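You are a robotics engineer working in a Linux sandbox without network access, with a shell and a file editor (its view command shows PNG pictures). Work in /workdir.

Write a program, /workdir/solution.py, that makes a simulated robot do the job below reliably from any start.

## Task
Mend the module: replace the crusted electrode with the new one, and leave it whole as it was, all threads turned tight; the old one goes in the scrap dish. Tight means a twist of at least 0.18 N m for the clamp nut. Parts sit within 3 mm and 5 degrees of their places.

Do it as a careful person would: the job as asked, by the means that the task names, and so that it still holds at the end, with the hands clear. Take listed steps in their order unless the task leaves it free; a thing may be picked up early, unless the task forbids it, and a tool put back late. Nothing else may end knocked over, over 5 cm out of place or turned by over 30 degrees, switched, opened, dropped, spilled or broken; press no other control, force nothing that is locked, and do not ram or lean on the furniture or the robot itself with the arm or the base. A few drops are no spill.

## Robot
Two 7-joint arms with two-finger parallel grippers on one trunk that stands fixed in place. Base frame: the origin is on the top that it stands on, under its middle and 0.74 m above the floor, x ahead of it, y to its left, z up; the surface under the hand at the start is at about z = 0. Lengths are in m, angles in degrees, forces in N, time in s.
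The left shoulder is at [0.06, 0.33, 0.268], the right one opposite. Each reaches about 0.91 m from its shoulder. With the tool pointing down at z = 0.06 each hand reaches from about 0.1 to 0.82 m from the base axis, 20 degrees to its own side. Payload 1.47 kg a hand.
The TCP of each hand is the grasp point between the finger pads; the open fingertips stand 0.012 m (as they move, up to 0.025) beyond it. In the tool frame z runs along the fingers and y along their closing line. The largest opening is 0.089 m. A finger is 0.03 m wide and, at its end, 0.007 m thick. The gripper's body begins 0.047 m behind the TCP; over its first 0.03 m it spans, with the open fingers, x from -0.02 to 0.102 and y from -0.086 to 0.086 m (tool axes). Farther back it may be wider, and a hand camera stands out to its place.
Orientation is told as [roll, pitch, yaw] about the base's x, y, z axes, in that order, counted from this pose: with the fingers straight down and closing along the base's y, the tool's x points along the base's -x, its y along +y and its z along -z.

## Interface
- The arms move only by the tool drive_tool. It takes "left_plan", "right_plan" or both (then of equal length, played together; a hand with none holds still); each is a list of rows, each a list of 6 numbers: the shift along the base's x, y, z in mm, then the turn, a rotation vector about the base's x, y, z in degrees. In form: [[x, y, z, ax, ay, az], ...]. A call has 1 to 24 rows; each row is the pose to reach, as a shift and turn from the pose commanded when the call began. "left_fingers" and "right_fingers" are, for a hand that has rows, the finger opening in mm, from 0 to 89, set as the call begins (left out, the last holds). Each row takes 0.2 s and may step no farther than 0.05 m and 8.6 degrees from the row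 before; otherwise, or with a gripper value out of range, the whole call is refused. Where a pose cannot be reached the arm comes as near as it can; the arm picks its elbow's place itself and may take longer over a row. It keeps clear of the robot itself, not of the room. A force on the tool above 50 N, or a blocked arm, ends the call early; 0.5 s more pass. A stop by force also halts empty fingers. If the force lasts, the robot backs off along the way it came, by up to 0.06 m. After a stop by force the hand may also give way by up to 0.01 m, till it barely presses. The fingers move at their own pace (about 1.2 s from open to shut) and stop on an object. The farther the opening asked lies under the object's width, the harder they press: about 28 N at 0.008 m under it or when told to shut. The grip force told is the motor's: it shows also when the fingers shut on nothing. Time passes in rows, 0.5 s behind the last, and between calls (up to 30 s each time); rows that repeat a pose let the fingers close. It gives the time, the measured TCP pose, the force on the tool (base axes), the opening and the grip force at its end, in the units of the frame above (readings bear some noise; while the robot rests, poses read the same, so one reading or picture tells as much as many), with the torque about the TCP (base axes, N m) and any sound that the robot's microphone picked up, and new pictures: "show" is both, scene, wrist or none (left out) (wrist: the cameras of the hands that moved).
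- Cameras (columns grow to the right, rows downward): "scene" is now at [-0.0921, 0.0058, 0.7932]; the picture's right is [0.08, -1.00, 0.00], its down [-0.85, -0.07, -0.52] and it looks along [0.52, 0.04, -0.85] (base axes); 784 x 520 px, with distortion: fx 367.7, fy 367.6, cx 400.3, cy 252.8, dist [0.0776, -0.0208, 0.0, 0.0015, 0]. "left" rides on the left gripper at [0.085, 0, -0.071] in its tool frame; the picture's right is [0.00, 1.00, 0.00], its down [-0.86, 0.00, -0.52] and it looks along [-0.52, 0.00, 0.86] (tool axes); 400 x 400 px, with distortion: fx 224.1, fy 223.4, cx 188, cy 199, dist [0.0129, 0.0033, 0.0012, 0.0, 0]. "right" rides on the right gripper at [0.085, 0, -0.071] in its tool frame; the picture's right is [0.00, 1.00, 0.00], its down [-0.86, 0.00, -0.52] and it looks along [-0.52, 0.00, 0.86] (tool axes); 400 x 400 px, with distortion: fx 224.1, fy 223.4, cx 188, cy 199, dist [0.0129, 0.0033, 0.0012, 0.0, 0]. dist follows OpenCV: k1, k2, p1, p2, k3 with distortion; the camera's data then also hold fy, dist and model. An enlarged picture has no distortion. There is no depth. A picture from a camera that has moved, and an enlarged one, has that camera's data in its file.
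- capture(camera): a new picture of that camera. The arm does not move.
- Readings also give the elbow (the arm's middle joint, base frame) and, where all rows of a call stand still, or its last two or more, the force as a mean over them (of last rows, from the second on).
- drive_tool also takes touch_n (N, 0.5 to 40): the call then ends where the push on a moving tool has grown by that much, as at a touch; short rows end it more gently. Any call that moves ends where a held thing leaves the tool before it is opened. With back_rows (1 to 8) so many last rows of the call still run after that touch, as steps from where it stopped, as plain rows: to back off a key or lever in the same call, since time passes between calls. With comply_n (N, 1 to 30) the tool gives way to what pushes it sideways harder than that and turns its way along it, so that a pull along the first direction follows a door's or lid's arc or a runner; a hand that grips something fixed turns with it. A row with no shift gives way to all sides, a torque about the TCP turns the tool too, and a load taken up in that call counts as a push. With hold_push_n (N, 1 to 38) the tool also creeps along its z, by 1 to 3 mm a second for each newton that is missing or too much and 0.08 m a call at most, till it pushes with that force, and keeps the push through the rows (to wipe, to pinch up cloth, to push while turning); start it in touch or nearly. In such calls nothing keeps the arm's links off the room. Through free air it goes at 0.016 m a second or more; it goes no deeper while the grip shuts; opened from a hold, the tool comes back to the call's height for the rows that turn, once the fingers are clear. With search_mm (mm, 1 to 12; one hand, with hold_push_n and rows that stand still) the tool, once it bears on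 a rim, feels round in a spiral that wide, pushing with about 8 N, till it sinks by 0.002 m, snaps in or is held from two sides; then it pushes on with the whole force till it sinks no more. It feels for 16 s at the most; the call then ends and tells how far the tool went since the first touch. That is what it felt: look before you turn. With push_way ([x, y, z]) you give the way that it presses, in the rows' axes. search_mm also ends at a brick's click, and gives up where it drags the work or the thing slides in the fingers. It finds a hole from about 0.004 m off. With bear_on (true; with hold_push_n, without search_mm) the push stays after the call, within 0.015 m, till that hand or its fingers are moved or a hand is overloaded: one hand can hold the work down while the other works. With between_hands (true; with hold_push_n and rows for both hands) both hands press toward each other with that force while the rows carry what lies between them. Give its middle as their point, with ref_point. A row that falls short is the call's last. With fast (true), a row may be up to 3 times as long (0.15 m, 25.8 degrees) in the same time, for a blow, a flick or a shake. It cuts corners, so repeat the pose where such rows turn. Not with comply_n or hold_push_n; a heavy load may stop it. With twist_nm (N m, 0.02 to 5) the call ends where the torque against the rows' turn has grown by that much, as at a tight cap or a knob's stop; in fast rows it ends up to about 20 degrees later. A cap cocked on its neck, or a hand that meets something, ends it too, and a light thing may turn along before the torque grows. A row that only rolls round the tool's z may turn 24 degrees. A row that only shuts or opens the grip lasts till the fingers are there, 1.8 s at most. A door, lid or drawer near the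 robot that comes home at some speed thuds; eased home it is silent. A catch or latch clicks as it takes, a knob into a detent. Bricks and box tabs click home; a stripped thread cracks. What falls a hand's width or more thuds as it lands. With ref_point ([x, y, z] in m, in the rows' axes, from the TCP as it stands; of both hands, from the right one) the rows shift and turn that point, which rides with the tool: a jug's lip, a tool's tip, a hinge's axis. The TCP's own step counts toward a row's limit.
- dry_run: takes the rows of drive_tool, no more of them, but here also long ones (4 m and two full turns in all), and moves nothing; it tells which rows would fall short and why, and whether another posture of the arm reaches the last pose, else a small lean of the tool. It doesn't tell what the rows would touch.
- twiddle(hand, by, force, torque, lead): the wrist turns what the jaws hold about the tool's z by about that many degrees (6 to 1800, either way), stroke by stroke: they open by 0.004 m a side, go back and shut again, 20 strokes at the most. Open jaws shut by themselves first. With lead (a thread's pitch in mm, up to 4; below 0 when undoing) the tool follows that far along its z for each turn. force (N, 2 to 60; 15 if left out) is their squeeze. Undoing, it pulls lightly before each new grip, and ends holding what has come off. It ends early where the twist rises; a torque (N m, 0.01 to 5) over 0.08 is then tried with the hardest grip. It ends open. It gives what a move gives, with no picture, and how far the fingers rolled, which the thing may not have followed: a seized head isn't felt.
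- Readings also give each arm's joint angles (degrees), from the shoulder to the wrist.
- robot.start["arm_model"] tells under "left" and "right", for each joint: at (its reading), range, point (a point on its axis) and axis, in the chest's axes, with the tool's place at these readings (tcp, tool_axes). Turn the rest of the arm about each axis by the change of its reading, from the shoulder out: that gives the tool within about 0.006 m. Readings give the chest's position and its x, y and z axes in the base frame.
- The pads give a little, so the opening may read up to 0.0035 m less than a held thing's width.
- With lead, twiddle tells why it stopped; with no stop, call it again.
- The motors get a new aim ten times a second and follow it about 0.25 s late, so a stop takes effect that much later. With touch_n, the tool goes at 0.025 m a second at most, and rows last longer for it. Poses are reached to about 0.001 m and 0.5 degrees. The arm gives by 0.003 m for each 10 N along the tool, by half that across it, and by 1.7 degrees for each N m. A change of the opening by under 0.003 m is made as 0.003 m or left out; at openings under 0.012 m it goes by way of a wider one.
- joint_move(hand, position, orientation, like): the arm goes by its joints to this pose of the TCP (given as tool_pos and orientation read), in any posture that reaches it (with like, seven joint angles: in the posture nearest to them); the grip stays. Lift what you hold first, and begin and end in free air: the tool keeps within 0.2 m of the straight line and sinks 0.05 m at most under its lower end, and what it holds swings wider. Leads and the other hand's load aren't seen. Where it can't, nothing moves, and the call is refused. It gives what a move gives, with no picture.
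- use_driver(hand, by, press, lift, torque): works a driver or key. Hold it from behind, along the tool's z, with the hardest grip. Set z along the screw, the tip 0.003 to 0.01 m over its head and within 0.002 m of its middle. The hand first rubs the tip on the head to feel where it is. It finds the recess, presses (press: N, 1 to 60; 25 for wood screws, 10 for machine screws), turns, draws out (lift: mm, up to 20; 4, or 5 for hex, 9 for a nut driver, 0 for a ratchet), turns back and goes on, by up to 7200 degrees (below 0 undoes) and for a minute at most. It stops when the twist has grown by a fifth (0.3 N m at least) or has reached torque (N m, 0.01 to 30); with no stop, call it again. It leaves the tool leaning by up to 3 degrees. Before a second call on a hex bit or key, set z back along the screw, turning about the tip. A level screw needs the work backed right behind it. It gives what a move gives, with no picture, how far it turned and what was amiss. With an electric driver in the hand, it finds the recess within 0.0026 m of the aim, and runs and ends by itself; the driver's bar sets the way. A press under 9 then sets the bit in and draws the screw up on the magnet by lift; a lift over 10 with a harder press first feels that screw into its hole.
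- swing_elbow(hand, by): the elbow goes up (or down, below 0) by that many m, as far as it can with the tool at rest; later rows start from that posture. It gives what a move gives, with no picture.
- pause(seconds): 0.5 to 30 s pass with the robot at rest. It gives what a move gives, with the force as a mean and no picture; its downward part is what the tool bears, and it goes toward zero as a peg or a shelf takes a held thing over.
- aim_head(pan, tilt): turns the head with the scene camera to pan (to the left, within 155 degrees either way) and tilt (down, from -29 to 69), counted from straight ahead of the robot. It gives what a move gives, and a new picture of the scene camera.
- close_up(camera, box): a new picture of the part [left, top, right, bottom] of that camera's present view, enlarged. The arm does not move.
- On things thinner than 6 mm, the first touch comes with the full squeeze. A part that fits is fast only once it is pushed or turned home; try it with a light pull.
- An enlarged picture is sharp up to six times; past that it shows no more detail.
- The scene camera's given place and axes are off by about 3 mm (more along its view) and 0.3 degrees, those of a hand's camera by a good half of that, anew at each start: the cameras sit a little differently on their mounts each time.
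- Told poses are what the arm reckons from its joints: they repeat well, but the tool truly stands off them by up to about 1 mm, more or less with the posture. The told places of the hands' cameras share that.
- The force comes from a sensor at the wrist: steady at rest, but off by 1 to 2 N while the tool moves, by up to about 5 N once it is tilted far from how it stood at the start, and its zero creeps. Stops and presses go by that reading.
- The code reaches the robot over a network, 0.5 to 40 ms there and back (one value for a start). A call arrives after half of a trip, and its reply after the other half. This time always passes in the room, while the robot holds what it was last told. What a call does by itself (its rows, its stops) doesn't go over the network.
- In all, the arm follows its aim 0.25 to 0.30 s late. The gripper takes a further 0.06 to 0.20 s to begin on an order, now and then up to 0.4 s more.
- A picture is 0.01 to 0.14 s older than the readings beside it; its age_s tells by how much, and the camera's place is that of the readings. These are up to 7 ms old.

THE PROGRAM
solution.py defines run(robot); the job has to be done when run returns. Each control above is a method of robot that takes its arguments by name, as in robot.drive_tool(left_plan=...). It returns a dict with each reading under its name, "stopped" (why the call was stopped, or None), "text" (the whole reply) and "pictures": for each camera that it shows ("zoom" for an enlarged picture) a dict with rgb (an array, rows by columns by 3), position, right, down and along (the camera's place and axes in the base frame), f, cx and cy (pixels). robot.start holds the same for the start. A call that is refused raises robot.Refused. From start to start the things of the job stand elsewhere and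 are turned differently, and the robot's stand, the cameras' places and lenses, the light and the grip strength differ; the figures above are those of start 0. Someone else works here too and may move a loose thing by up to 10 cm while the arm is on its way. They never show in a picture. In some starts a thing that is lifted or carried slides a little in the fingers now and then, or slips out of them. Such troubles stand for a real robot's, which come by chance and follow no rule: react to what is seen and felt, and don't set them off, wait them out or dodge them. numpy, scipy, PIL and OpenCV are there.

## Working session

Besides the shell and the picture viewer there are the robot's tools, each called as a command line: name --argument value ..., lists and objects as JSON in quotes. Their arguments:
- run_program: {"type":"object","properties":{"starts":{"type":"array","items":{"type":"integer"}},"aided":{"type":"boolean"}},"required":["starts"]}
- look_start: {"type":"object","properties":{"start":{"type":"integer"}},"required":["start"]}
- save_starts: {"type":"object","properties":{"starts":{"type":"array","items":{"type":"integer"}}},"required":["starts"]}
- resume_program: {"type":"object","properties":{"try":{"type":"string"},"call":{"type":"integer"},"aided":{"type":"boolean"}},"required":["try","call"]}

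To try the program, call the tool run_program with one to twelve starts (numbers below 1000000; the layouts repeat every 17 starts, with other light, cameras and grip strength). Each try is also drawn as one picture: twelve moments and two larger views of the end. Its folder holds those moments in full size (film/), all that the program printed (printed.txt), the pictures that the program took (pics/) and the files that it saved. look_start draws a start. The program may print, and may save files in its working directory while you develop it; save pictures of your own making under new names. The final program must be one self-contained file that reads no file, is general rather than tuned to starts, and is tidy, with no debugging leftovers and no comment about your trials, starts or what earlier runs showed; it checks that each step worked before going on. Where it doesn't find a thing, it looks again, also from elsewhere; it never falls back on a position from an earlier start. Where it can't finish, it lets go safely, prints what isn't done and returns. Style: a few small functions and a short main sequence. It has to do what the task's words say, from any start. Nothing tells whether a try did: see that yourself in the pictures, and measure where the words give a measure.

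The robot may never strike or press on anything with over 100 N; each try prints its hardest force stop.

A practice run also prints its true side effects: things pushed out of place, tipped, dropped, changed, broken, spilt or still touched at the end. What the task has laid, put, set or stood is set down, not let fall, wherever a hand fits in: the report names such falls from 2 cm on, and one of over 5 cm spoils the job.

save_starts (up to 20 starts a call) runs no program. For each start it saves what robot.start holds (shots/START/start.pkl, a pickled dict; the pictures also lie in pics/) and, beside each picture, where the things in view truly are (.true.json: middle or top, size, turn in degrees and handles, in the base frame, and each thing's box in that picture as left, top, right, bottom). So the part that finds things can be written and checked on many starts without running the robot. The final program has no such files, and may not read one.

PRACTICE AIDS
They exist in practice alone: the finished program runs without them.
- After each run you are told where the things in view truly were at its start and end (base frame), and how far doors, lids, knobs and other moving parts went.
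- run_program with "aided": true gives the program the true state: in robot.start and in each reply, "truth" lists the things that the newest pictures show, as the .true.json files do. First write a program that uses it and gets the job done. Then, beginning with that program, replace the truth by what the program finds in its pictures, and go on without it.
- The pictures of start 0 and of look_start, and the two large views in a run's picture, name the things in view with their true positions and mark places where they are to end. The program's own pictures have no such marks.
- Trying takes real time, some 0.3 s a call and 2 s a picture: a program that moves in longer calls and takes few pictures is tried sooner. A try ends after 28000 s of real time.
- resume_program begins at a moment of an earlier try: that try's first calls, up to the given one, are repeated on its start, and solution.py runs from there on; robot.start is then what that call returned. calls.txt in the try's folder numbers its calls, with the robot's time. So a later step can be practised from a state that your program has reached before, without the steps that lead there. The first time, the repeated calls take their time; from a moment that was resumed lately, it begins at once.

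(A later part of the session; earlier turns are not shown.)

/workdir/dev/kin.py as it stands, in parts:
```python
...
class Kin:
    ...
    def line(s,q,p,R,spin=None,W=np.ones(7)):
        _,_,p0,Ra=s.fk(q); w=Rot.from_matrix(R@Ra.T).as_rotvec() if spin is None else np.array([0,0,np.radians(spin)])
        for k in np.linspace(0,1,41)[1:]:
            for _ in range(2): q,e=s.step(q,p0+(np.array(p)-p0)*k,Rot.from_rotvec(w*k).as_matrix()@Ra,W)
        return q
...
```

View /tmp/m1.png

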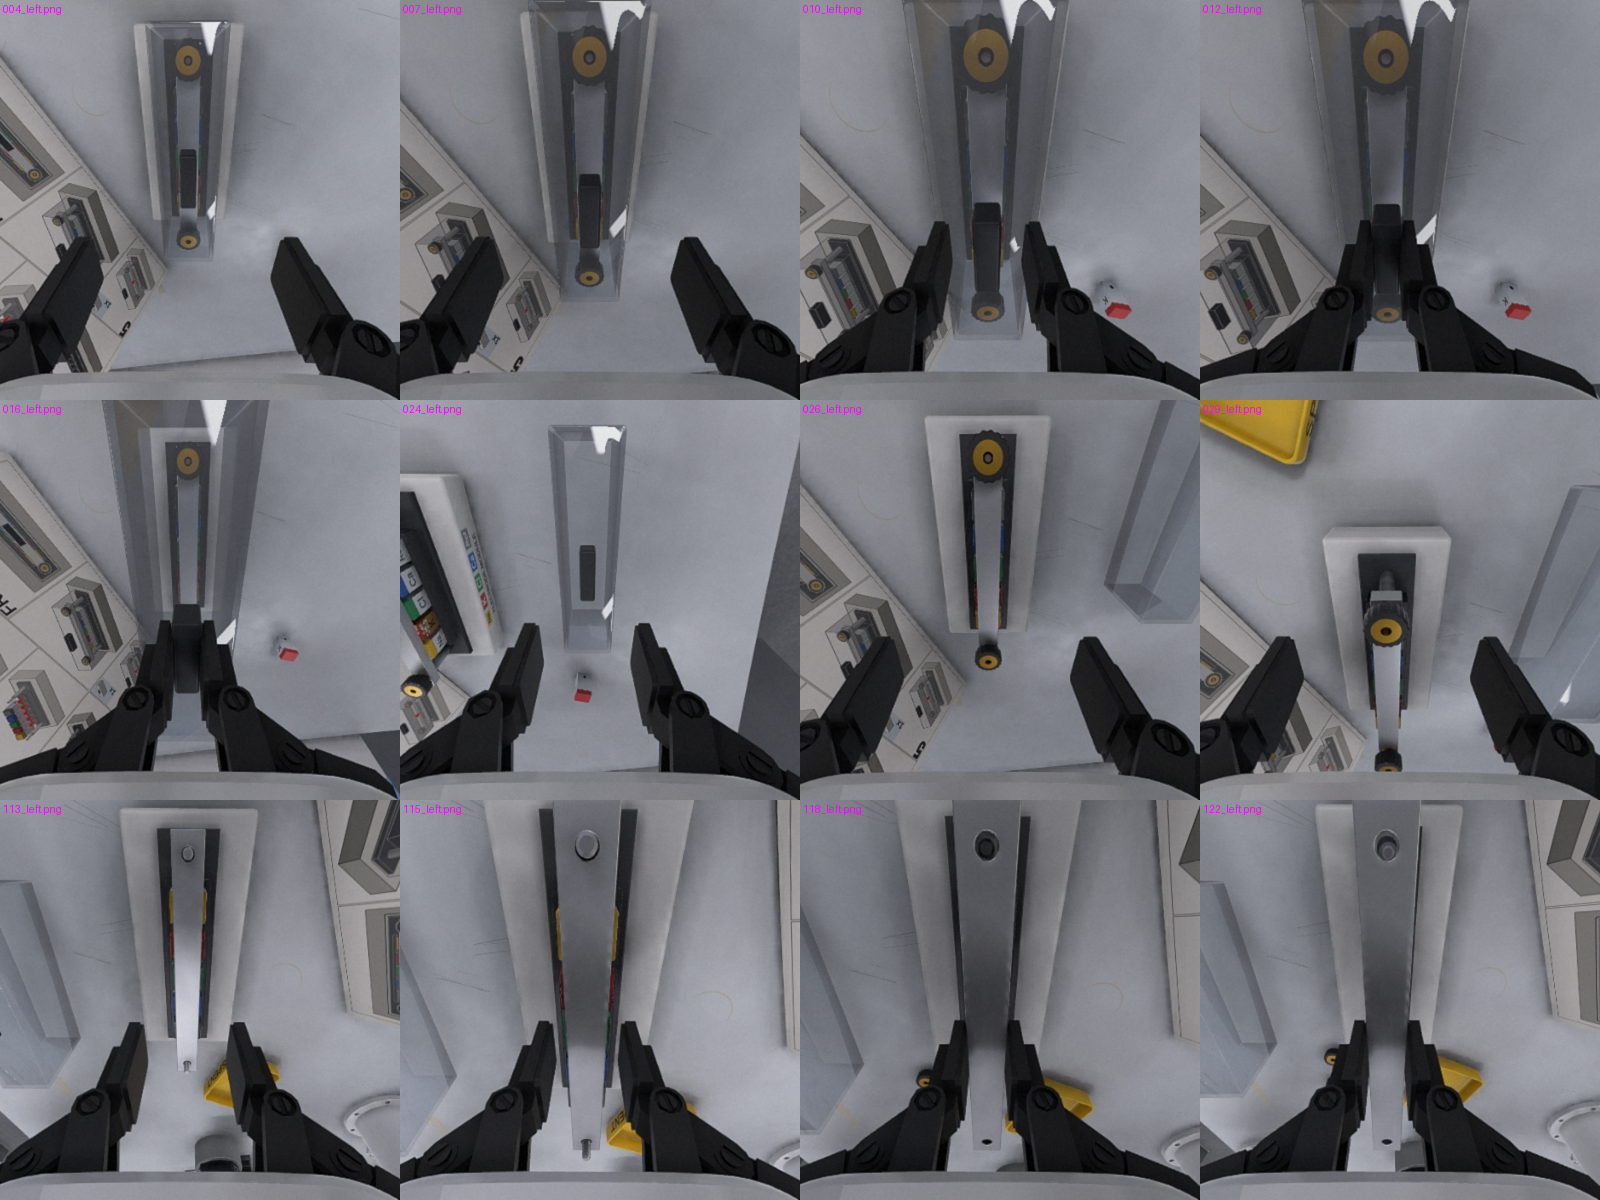

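View /tmp/m.png

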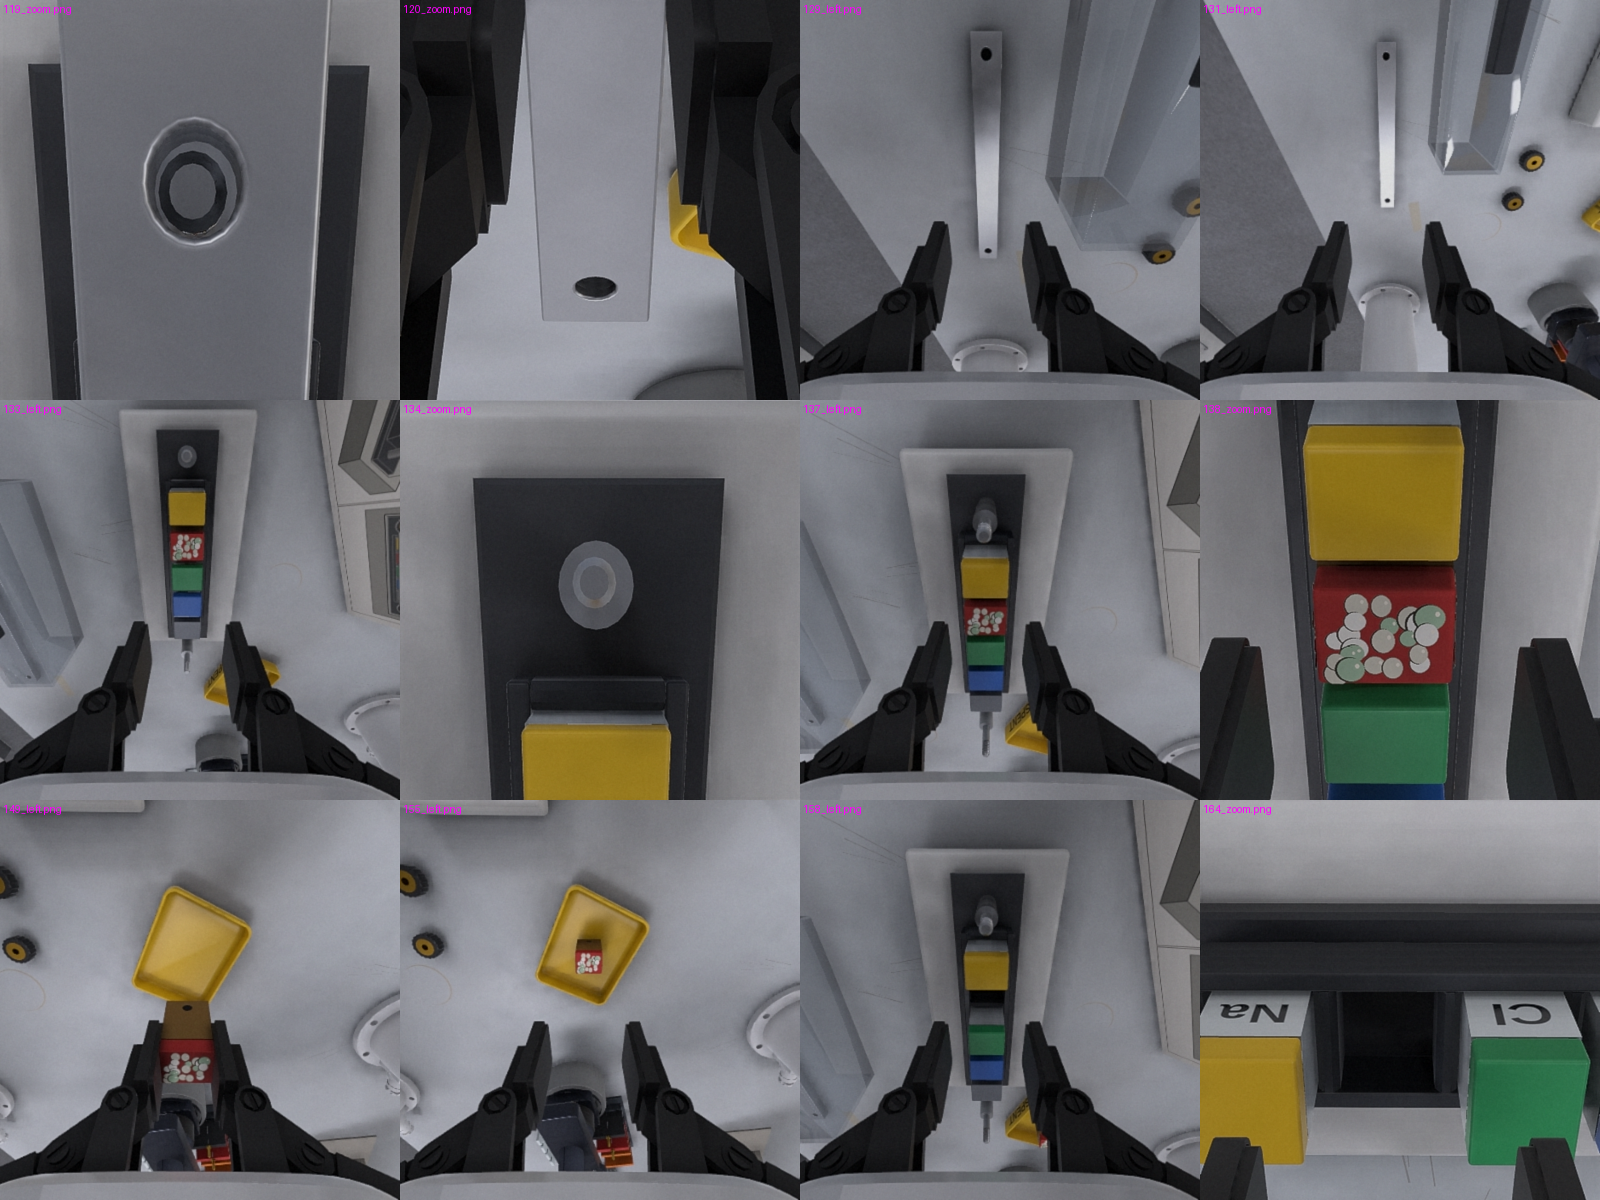

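```bash
cd /workdir; cat > /tmp/s.py <<'E'
import pickle,numpy as np
from PIL import Image
W=Image.new('RGB',(1584,520*3))
for i,s in enumerate((29,31,33)):
    d=pickle.load(open(f'runs/009_start{s}/survey.pkl','rb'))
    W.paste(Image.fromarray(d['scene']['rgb']),(0,520*i)); W.paste(Image.fromarray(d['left']['rgb']),(784,520*i)); W.paste(Image.fromarray(d['right']['rgb']),(1184,520*i))
print({k:v for k,v in d['left'].items() if k!='rgb'}); print({k:v for k,v in d['zoom'].items() if k!='rgb'} if isinstance(d['zoom'],dict) else type(d['zoom']))
W.save('/tmp/m.png')
E
python3 /tmp/s.py; cat runs/006_start0/pics/119_zoom.json; ls runs/006_start0/pics | head -5
```

```text
{'position': array([0.36  , 0.415 , 0.5204]), 'right': array([ 1.    , -0.0013, -0.0017]), 'down': array([-2.000e-04, -8.581e-01,  5.134e-01]), 'along': array([-0.0022, -0.5134, -0.8581]), 'f': 224.1, 'cx': 188.0, 'cy': 199.0, 'fy': 223.4, 'dist': array([0.0129, 0.0033, 0.0012, 0.    , 0.    ]), 'model': 'radial', 'age_s': 0.077}
{'position': array([-9.570e-02,  1.000e-04,  7.892e-01]), 'right': array([ 0.0013, -1.    ,  0.    ]), 'down': array([-0.8836, -0.0012, -0.4682]), 'along': array([ 4.682e-01,  6.000e-04, -8.836e-01]), 'f': 741.3, 'cx': 408.8, 'cy': 384.3, 'age_s': 0.069}
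{"position": [0.5599, -0.0571, 0.2166], "right": [-0.2138, -0.9769, -0.0018], "down": [-0.8361, 0.182, 0.5174], "along": [-0.5051, 0.1121, -0.8557], "f": 898.0, "cx": 199.9, "cy": 795.0, "age_s": 0.054}103_zoom.json
103_zoom.png
113_left.json
113_left.png
115_left.json
```

View /tmp/m.png

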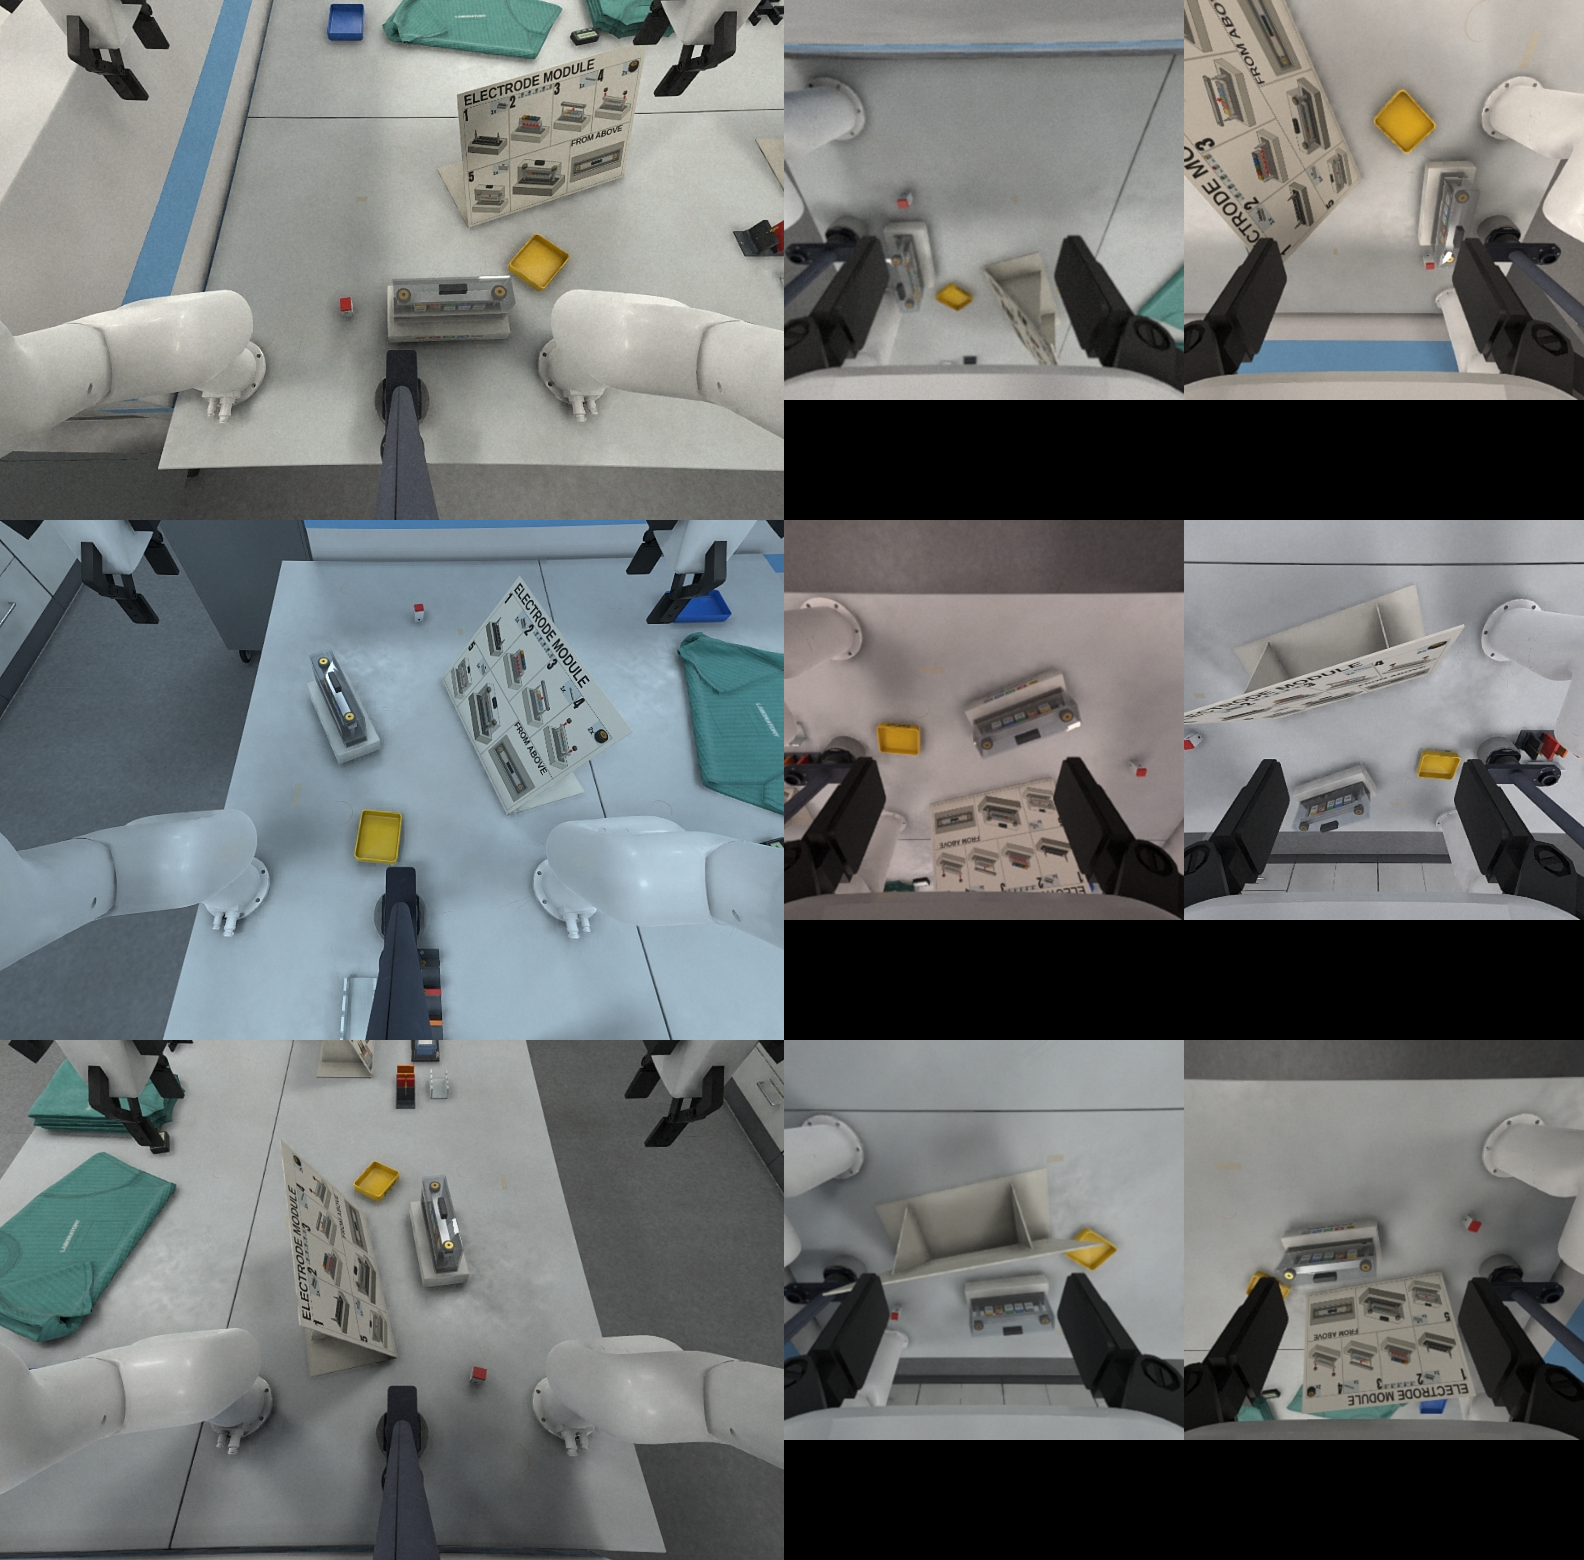

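```bash
mkdir -p /workdir/src; cd /workdir; cat > dev/vt.py <<'E'
import numpy as np, cv2, json
from PIL import Image
def load(f):
    d=json.load(open(f.replace('.png','.json'))); d['rgb']=np.array(Image.open(f).convert('RGB')); return d
def proj(p,X):
    A=np.array([p['right'],p['down'],p['along']]); c=(np.asarray(X)-p['position'])@A.T
    x=c[...,0]/c[...,2]; y=c[...,1]/c[...,2]; k1,k2,p1,p2,k3=p.get('dist',[0]*5); r=x*x+y*y; g=1+r*(k1+r*(k2+r*k3))
    return np.stack([p['f']*(x*g+2*p1*x*y+p2*(r+2*x*x))+p['cx'],p.get('fy',p['f'])*(y*g+p1*(r+2*y*y)+2*p2*x*y)+p['cy']],-1)
def plane(p,o,a,b,ra,rb,res):
    A,B=np.meshgrid(np.arange(ra[0],ra[1],res),np.arange(rb[1],rb[0],-res))
    uv=proj(p,np.array(o)+A[...,None]*a+B[...,None]*b).astype(np.float32)
    im=cv2.remap(p['rgb'],uv[...,0],uv[...,1],cv2.INTER_CUBIC)
    for t in np.arange(np.ceil(ra[0]*100),ra[1]*100): 
        x=int(round((t/100-ra[0])/res)); cv2.line(im,(x,0),(x,6),(255,0,255)); cv2.putText(im,str(int(t)),(x-5,17),0,0.35,(255,0,255))
    for t in np.arange(np.ceil(rb[0]*100),rb[1]*100): 
        y=int(round((rb[1]-t/100)/res)); cv2.line(im,(0,y),(6,y),(255,0,255)); cv2.putText(im,str(int(t)),(8,y+4),0,0.35,(255,0,255))
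    return im
E
cat > /tmp/a.py <<'E'
import sys; sys.path.insert(0,'dev')
from vt import *
y=np.radians(167.4); u=np.array([np.cos(y),np.sin(y),0]); v=np.array([-u[1],u[0],0]); c=np.array([0.4779,-0.0387,0])
ims=[]
for f,z in (('006_start0/pics/133_left',0.053),('006_start0/pics/133_left',0.099),('003_start0/pics/026_left',0.053),('003_start0/pics/004_left',0.053),('003_start0/pics/004_left',0.155),('003_start0/pics/007_left',0.155)):
    p=load(f'runs/{f}.png'); print(f,p['position'])
    ims.append(plane(p,c+[0,0,z],u,v,(-0.13,0.13),(-0.04,0.04),0.0002*1.6))
n=len(ims)
Image.fromarray(np.vstack([np.hstack(ims[i:i+2]) for i in range(0,n,2)])).save('/tmp/m.png')
E
python3 /tmp/a.py
```

```text
006_start0/pics/133_left [0.5615, -0.0582, 0.27]
006_start0/pics/133_left [0.5615, -0.0582, 0.27]
003_start0/pics/026_left [0.3952, -0.0207, 0.2895]
003_start0/pics/004_left [0.3947, -0.019, 0.3212]
003_start0/pics/004_left [0.3947, -0.019, 0.3212]
003_start0/pics/007_left [0.3952, -0.0213, 0.27]
```

View /tmp/m.png

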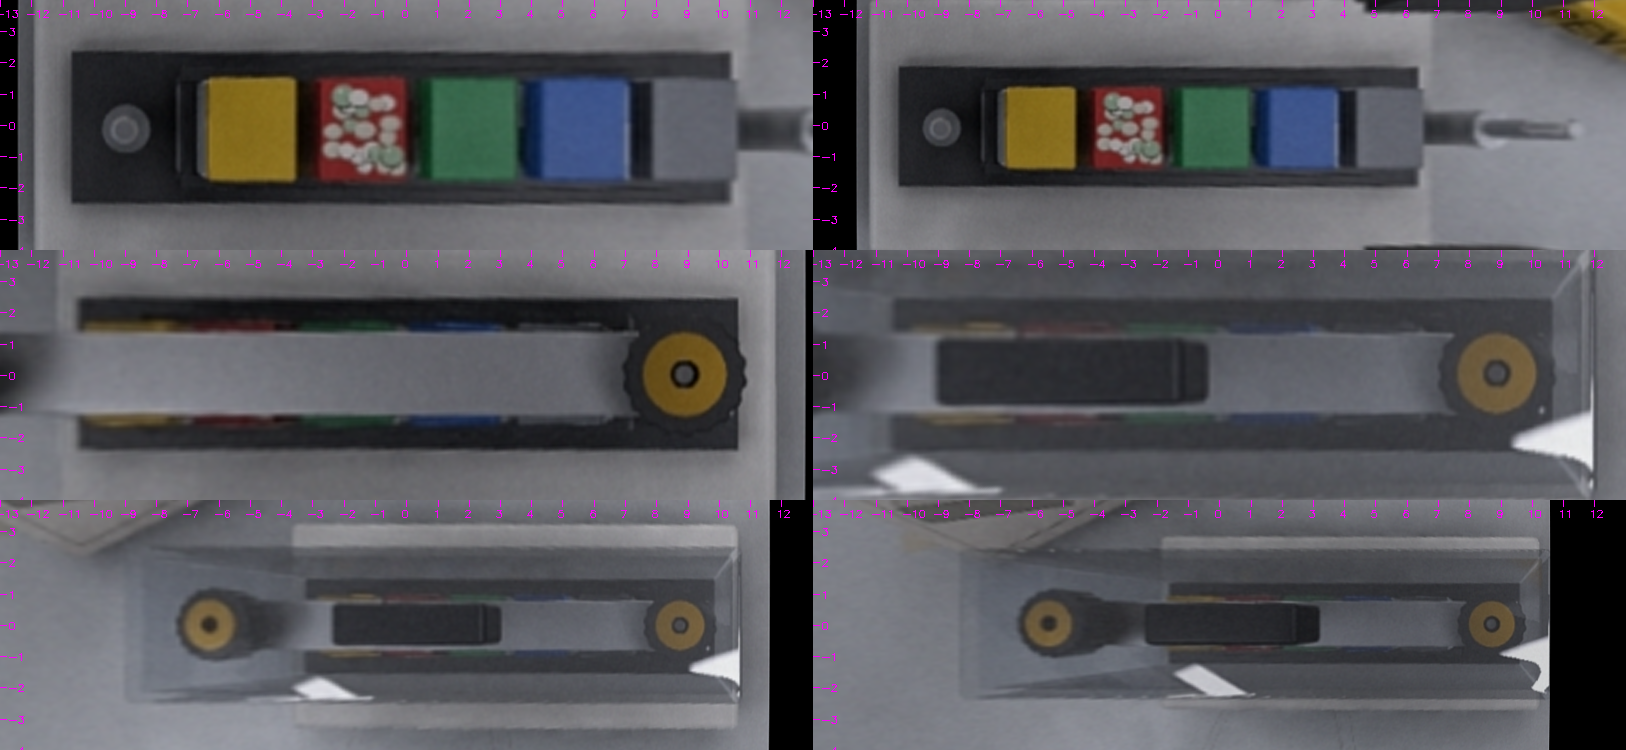

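```bash
cd /workdir; cat > dev/v1.py <<'E'
import numpy as np, cv2
from scipy import ndimage
from scipy.spatial.transform import Rotation

def turn(yaw): return Rotation.from_euler('z',yaw,degrees=True).as_matrix()
def frame(p,R=np.eye(3)):
    T=np.eye(4); T[:3,:3]=R; T[:3,3]=p; return T
def apply(T,X): return np.asarray(X)@T[:3,:3].T+T[:3,3]
DARK=(-1/3,-1/3,-1/3); YELLOW=(.5,.5,-1); RED=(1,-1,0); GREEN=(-1,1,0); BLUE=(-1,0,1); ANY=None
def box(l,w,z0,z1,u=0.): return np.array([[u+a*l/2,b*w/2,z] for a in (-1,1) for b in (-1,1) for z in (z0,z1)])
def disc(d,z,u=0.):
    a=np.linspace(0,2*np.pi,24,endpoint=False); return np.c_[u+d/2*np.cos(a),d/2*np.sin(a),np.full(24,z)]
class View:
    def __init__(s,pic,white=None):
        s.origin=np.array(pic['position'],float); s.axes=np.array([pic['right'],pic['down'],pic['along']],float)
        s.f=np.array([pic['f'],pic.get('fy',pic['f'])]); s.c=np.array([pic['cx'],pic['cy']]); s.dist=pic.get('dist',np.zeros(5))
        rgb=pic['rgb'].astype(np.float32); lum=rgb.mean(2); lo,hi=np.percentile(lum,[45,90])
        s.white=np.median(rgb[(lum>=lo)&(lum<=hi)],axis=0) if white is None else white
        s.rgb=rgb/s.white
    def project(s,X):
        c=(X-s.origin)@s.axes.T; xy=c[...,:2]/np.maximum(c[...,2:],1e-3)
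        k1,k2,p1,p2,k3=s.dist; r=np.minimum((xy*xy).sum(-1,keepdims=True),2.5); p=np.array([p2,p1])
        return (xy*(1+r*(k1+r*(k2+r*k3))+2*(xy@p)[...,None])+r*p)*s.f+s.c
    def sample(s,uv):
        uv=uv.astype(np.float32)
        return cv2.remap(s.rgb,uv[...,0],uv[...,1],cv2.INTER_LINEAR,borderValue=(np.nan,)*3)
def outline(view,T,V,n=60):
    uv=view.project(apply(T,V)); i=cv2.convexHull(uv.astype(np.float32),returnPoints=False)[:,0]; j=np.roll(i,-1)
    L=np.linalg.norm(V[j]-V[i],axis=1); cum=np.r_[0,np.cumsum(L)]; t=(np.arange(n)+.5)/n*cum[-1]; k=np.searchsorted(cum,t)-1
    d=(V[j]-V[i])[k]/L[k,None]; X=V[i][k]+d*(t-cum[k])[:,None]
    a=view.project(apply(T,X)); b=view.project(apply(T,X+d*1e-3))-a
    N=np.c_[b[:,1],-b[:,0]]/np.linalg.norm(b,axis=1)[:,None]
    return X,a,N
def nudge(T,d): 
    return frame(T[:3,3]+d[:3],Rotation.from_rotvec(d[3:]).as_matrix()@T[:3,:3])
def fit(views,solids,T0,spread,reach=(4,3,2,1,.6,.6),dbg=None):
    d=np.zeros(6); spread=np.maximum(spread,1e-7)
    for r in reach:
        T=nudge(T0,d); J=[];E=[];W=[];Q=[]
        for view in views:
            for V,cue in solids:
                X,uv,N=outline(view,T,V)
                px=view.f[0]*1e-3/((apply(T,X)-view.origin)@view.axes[2])
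                span=np.maximum(r*px,1.5)[:,None]; t=np.linspace(-1,1,33)*span
                h=np.maximum(span/6,.7)
                a,b=(view.sample(uv[:,None]+(t+o)[...,None]*N[:,None]) for o in (-h,h))
                g=np.nan_to_num(np.abs(a-b).mean(-1) if cue is None else (a-b)@cue)
                k=np.argmax(g*(1-.3*np.linspace(-1,1,33)**2),1); peak=g[np.arange(len(k)),k]
                w=np.maximum(g-.6*peak[:,None],0)*(np.abs(np.arange(33)-k[:,None])<=8)
                e=(w*t).sum(1)/(w.sum(1)+1e-9)
                strong=np.clip(peak/.06-.3,0,1)
                J.append(np.stack([((view.project(apply(nudge(T0,d+s*1e-5),X))-uv)*N).sum(1)*1e5 for s in np.eye(6)],1)); E.append(e)
                W.append(strong/(1+(e/span[:,0]*(1.5 if r>2 else 3))**2)); Q.append((strong*(np.abs(e)<np.maximum(.7,.5*px))).mean())
                if dbg is not None and r==reach[-1]: dbg.append((view,uv,uv+e[:,None]*N,W[-1]))
        J,E,W=np.concatenate(J),np.concatenate(E),np.concatenate(W)
        H=J.T@(J*W[:,None])+np.diag(spread**-2.)
        d=d+np.linalg.solve(H,J.T@(W*E)-d/spread**2)
    return nudge(T0,d),np.array(Q),np.sqrt((W*E*E).sum()/W.sum())
def draw(dbg,k=3,crop=True):
    view=dbg[0][0]; im=cv2.resize(np.clip(view.rgb*170,0,255).astype(np.uint8),None,fx=k,fy=k,interpolation=cv2.INTER_CUBIC)
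    P=[]
    for v,a,b,w in dbg:
        if v is not view: continue
        for p,q,x in zip(a,b,w):
            cv2.circle(im,tuple(np.round((p+.5)*k-.5).astype(int)),1,(0,255,0) if x>.5 else (255,0,255),-1); P.append(p)
    return im
def brief(T): return np.r_[T[:3,3]*1000,Rotation.from_matrix(T[:3,:3]).as_euler('xyz',degrees=True)].round(2)
E
cat > /tmp/a.py <<'E'
import sys; sys.path.insert(0,'dev')
from vt import load
from v1 import *
from scipy.optimize import minimize
np.set_printoptions(precision=3,suppress=True,linewidth=170)
T0=frame([0.4779,-0.0387,0],turn(167.4)); FL=np.array([.005,.005,0,0,0,.05])
def V(f): return View(load(f'runs/{f[:3]}_start0/pics/{f[4:]}.png'))
def dims(name,fs,make,x0,T=T0,sp=FL):
    vs=[V(f) for f in fs]
    def cost(x):
        Ts,q,r=fit(vs,make(x/1000),T,sp,reach=(2,1.5,1.5)); return r
    r=minimize(cost,np.array(x0,float),method='Nelder-Mead',options=dict(xatol=.05,fatol=1e-3,initial_simplex=np.r_[[x0],x0+np.eye(len(x0))]))
    print(name,r.x,r.fun)
    for f,v in zip(fs,vs):
        Ts,q,rr=fit([v],make(r.x/1000),T,sp); print('  ',f,brief(Ts),q,round(rr,2))
dims('plate',['006_133_left','006_137_left','006_113_left','003_026_left','003_029_left','006_158_left','003_004_left'],lambda x:[(box(x[0],x[1],.045,x[2]),DARK)],[210,48,53])
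dims('rings',['003_026_left','003_029_left','003_004_left','003_007_left','003_010_left'],lambda x:[(disc(x[0],x[1],s*x[2]),YELLOW) for s in (-1,1)],[18,127,88])
dims('handle',['003_004_left','003_007_left','003_010_left'],lambda x:[(box(x[0],x[1],x[2],.155),DARK)]+[(disc(.018,.127,s*.088),YELLOW) for s in (-1,1)],[48,14,139])
dims('caps',['006_133_left','006_137_left','006_158_left'],lambda x:[(box(x[0],x[1],x[2],x[3],u),c) for u,c in ((-.056,YELLOW),(0,GREEN),(.028,BLUE))],[22,26,93,99])
E
time python3 /tmp/a.py
```

```text
plate [207.532  49.271  53.624] 0.5155786577599648
   006_133_left [481.49 -38.67  -0.     0.    -0.   167.33] [0.9] 0.34
   006_137_left [481.67 -38.05  -0.     0.    -0.   167.36] [0.867] 0.46
   006_113_left [481.62 -38.77  -0.     0.    -0.   167.31] [0.85] 0.39
   003_026_left [475.6  -38.65  -0.    -0.     0.   167.35] [0.867] 0.39
   003_029_left [475.25 -38.49  -0.    -0.     0.   167.44] [0.817] 0.44
   006_158_left [480.96 -38.71  -0.     0.    -0.   167.36] [0.867] 0.47
   003_004_left [475.18 -38.22  -0.    -0.     0.   167.35] [0.85] 0.29
rings [ 18.276 127.258  87.839] 0.24751642166631488
   003_026_left [478.06 -39.21   0.    -0.     0.   167.33] [1. 1.] 0.14
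   003_029_left [477.87 -39.25  -0.    -0.    -0.   167.3 ] [0.55 1.  ] 0.27
   003_004_left [477.89 -39.05  -0.    -0.     0.   167.33] [1. 1.] 0.1
   003_007_left [478.02 -39.13   0.    -0.     0.   167.33] [1. 1.] 0.15
   003_010_left [477.66 -39.18  -0.    -0.    -0.   167.31] [1. 1.] 0.22
handle [ 45.772  13.3   141.322] 0.3080551165227741
   003_004_left [478.04 -38.99   0.     0.    -0.   167.35] [0.917 1.    1.   ] 0.17
   003_007_left [478.19 -39.13   0.     0.     0.   167.34] [0.85 1.   1.  ] 0.22
   003_010_left [477.76 -39.2   -0.    -0.    -0.   167.31] [0.853 1.    1.   ] 0.24
caps [22.197 25.993 92.815 98.886] 0.4161034599419363
   006_133_left [479.2  -38.15  -0.     0.     0.   167.35] [0.917 0.981 0.914] 0.26
   006_137_left [479.36 -37.48   0.     0.    -0.   167.35] [1.    0.973 0.837] 0.23
   006_158_left [478.97 -38.18  -0.     0.    -0.   167.33] [1.    0.764 0.96 ] 0.25
real	0m5.006s
user	0m4.994s
sys	0m0.112s
```

```bash
cd /workdir; cat > /tmp/b.py <<'E'
exec(open('/tmp/a.py').read().split("dims('plate'")[0])
dims('plate',['006_133_left','006_137_left','006_113_left','003_026_left','003_029_left','006_158_left','003_004_left','006_115_left'],lambda x:[(box(x[0],x[1],.045,x[2]),DARK)],[213,50,48])
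ims=[]
BAR=[(box(.2,.02,.012,.012),ANY)]+[(disc(.007,.012,s*.088),DARK) for s in (-1,1)]
for f in ('006_118_left','006_122_left','006_129_left','006_131_left'):
    v=V(f); R=np.c_[np.cross(v.axes[0],[0,0,1.]),v.axes[0],[0,0,-1]]
    tcp=v.origin-R@[0.085,0,-0.071]; print(f,tcp)
    T=frame([tcp[0],tcp[1],tcp[2]-0.0275 if f<'006_125' else 0],np.c_[R[:,0],-R[:,1],[0,0,1]])
    for d in (6.5,7,7.5,8):
      BAR=[(box(.2,.02,.012,.012),ANY)]+[(disc(d/1000,.012,s*.088),DARK) for s in (-1,1)]
      dbg=[]; Ts,q,r=fit([v],BAR,T,np.array([.005,.005,.005,.02,.02,.05]),dbg=dbg); print(d,brief(Ts)-brief(T),q,r)
    ims.append(draw(dbg,3)[:,350:780])
cv2.imwrite('/tmp/m.png',np.hstack(ims)[...,::-1])
E
python3 /tmp/b.py
```

```text
plate [213.864  49.536  50.879] 0.5359543812457238
   006_133_left [478.67 -38.02  -0.     0.    -0.   167.32] [0.95] 0.22
   006_137_left [478.59 -37.31  -0.     0.    -0.   167.32] [0.933] 0.24
   006_113_left [478.96 -38.17  -0.     0.    -0.   167.31] [0.949] 0.25
   003_026_left [478.36 -39.26  -0.     0.    -0.   167.36] [0.917] 0.26
   003_029_left [478.26 -39.16  -0.    -0.     0.   167.37] [0.947] 0.27
   006_158_left [477.96 -38.01  -0.     0.     0.   167.29] [1.] 0.24
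   003_004_left [477.96 -38.86  -0.    -0.    -0.   167.36] [0.883] 0.22
   006_115_left [478.78 -37.63  -0.     0.    -0.   167.31] [0.867] 0.23
006_118_left [ 0.643 -0.075  0.146]Traceback (most recent call last):
  File "/tmp/b.py", line 11, in <module>
    dbg=[]; Ts,q,r=fit([v],BAR,T,np.array([.005,.005,.005,.02,.02,.05]),dbg=dbg); print(d,brief(Ts)-brief(T),q,r)
                                                                                          ~~~~~^^^^
  File "/workdir/dev/v1.py", line 67, in brief
    def brief(T): return np.r_[T[:3,3]*1000,Rotation.from_matrix(T[:3,:3]).as_euler('xyz',degrees=True)].round(2)
                                            ~~~~~~~~~~~~~~~~~~~~^^^^^^^^^^
  File "scipy/spatial/transform/_rotation.pyx", line 1143, in scipy.spatial.transform._rotation.Rotation.from_matrix
ValueError: Non-positive determinant (left-handed or null coordinate frame) in rotation matrix 0: [[-0.978  0.211  0.002]
 [ 0.211  0.978 -0.   ]
 [ 0.002  0.001  1.   ]].
```

View /tmp/m.png

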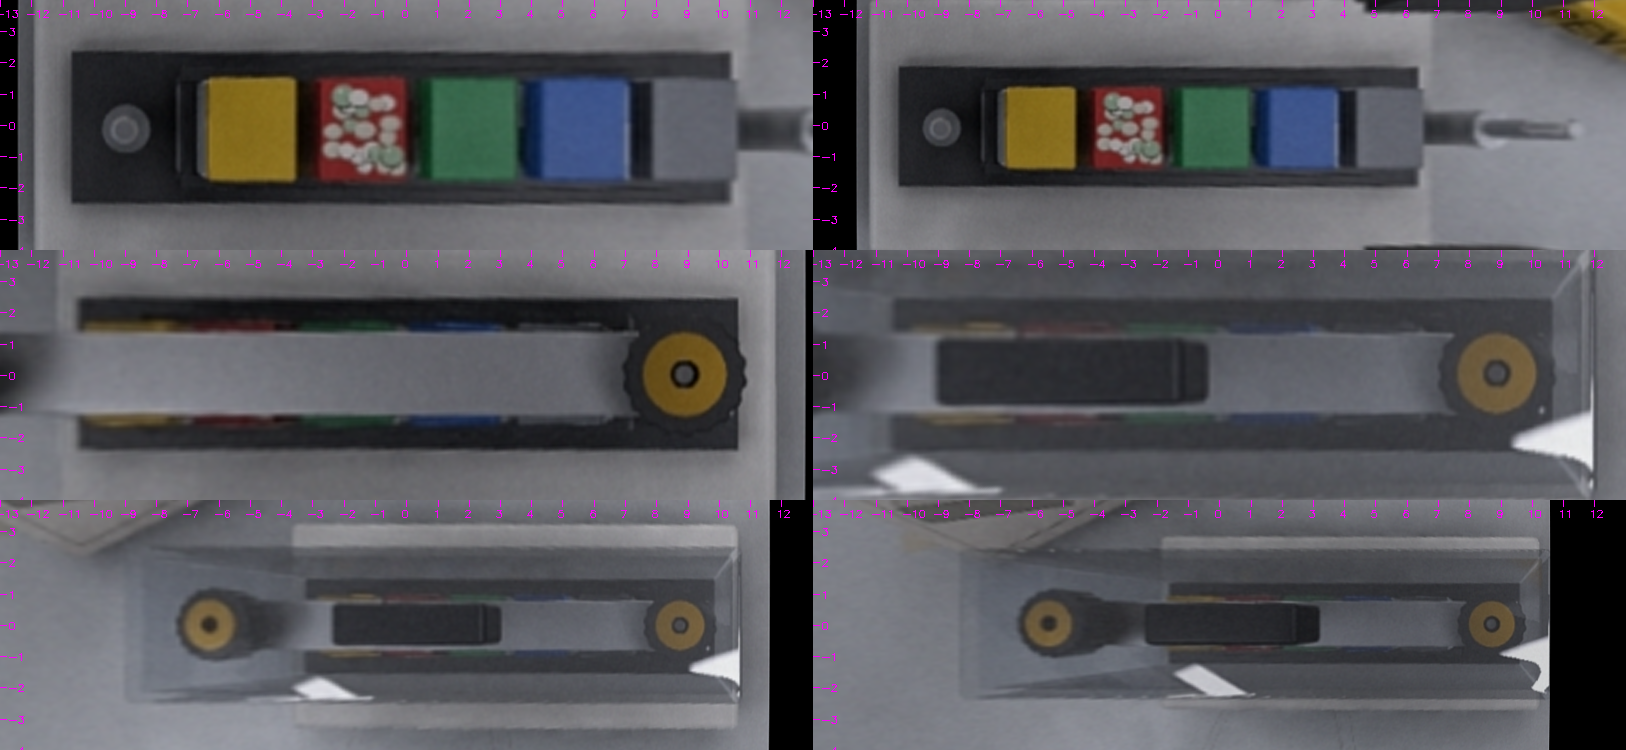

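```bash
cd /workdir; sed -i 's/np.cross(v.axes\[0\],\[0,0,1.\])/np.cross(v.axes[0],[0,0,-1.])/; /^dims/d' /tmp/b.py; python3 /tmp/b.py
```

```text
006_118_left [ 0.477 -0.039  0.146]
6.5 [ 2.27  0.55  3.02 -0.18 -1.29 -0.1 ] [0.664 1.    0.783] 0.5163575753971043
7 [ 2.06  0.51  2.65 -0.12 -1.11 -0.2 ] [0.814 1.    1.   ] 0.4062481740345385
7.5 [ 1.96  0.55  1.42 -0.01 -0.29 -0.21] [0.848 1.    1.   ] 0.29273165018501923
8 [ 1.91  0.57  0.04  0.    0.61 -0.22] [0.883 0.833 1.   ] 0.4447575276163713
006_122_left [ 0.477 -0.038  0.186]
6.5 [ 1.31  0.61  0.95 -0.02 -0.23 -0.2 ] [0.809 1.    0.967] 0.2933027174461702
7 [ 1.44  0.61  0.39  0.02  0.2  -0.22] [0.853 1.    0.883] 0.38004200459210447
7.5 [ 1.94  0.51  1.29  0.   -0.24 -0.2 ] [0.858 1.    0.933] 0.3516212667926705
8 [ 1.92  0.56  0.03  0.1   0.6  -0.21] [0.821 0.9   0.967] 0.40420311529751474
006_129_left [0.399 0.259 0.115]
6.5 [ 0.51 -0.57 -0.15 -0.05 -0.39  0.31] [0.983 1.    0.917] 0.32841192831713206
7 [ 0.51 -0.57 -0.67 -0.07  0.01  0.33] [0.967 1.    1.   ] 0.20933531648639475
7.5 [ 0.46 -0.55 -1.7  -0.03  0.71  0.33] [0.95 1.   1.  ] 0.2552043696927878
8 [ 0.44 -0.56 -2.39 -0.02  1.04  0.32] [0.967 0.933 0.883] 0.4025150372433337
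006_131_left [0.399 0.258 0.215]
6.5 [ 0.69 -0.47 -0.91 -0.01 -0.07  0.29] [0.989 1.    1.   ] 0.18600686874979855
7 [ 0.63 -0.45 -1.41 -0.01  0.25  0.29] [0.989 1.    1.   ] 0.13737154359054404
7.5 [ 0.56 -0.45 -1.99 -0.01  0.57  0.27] [0.991 1.    1.   ] 0.22821750587470344
8 [ 0.49 -0.47 -2.35 -0.01  0.63  0.22] [0.992 1.    0.833] 0.33367104087929317
```

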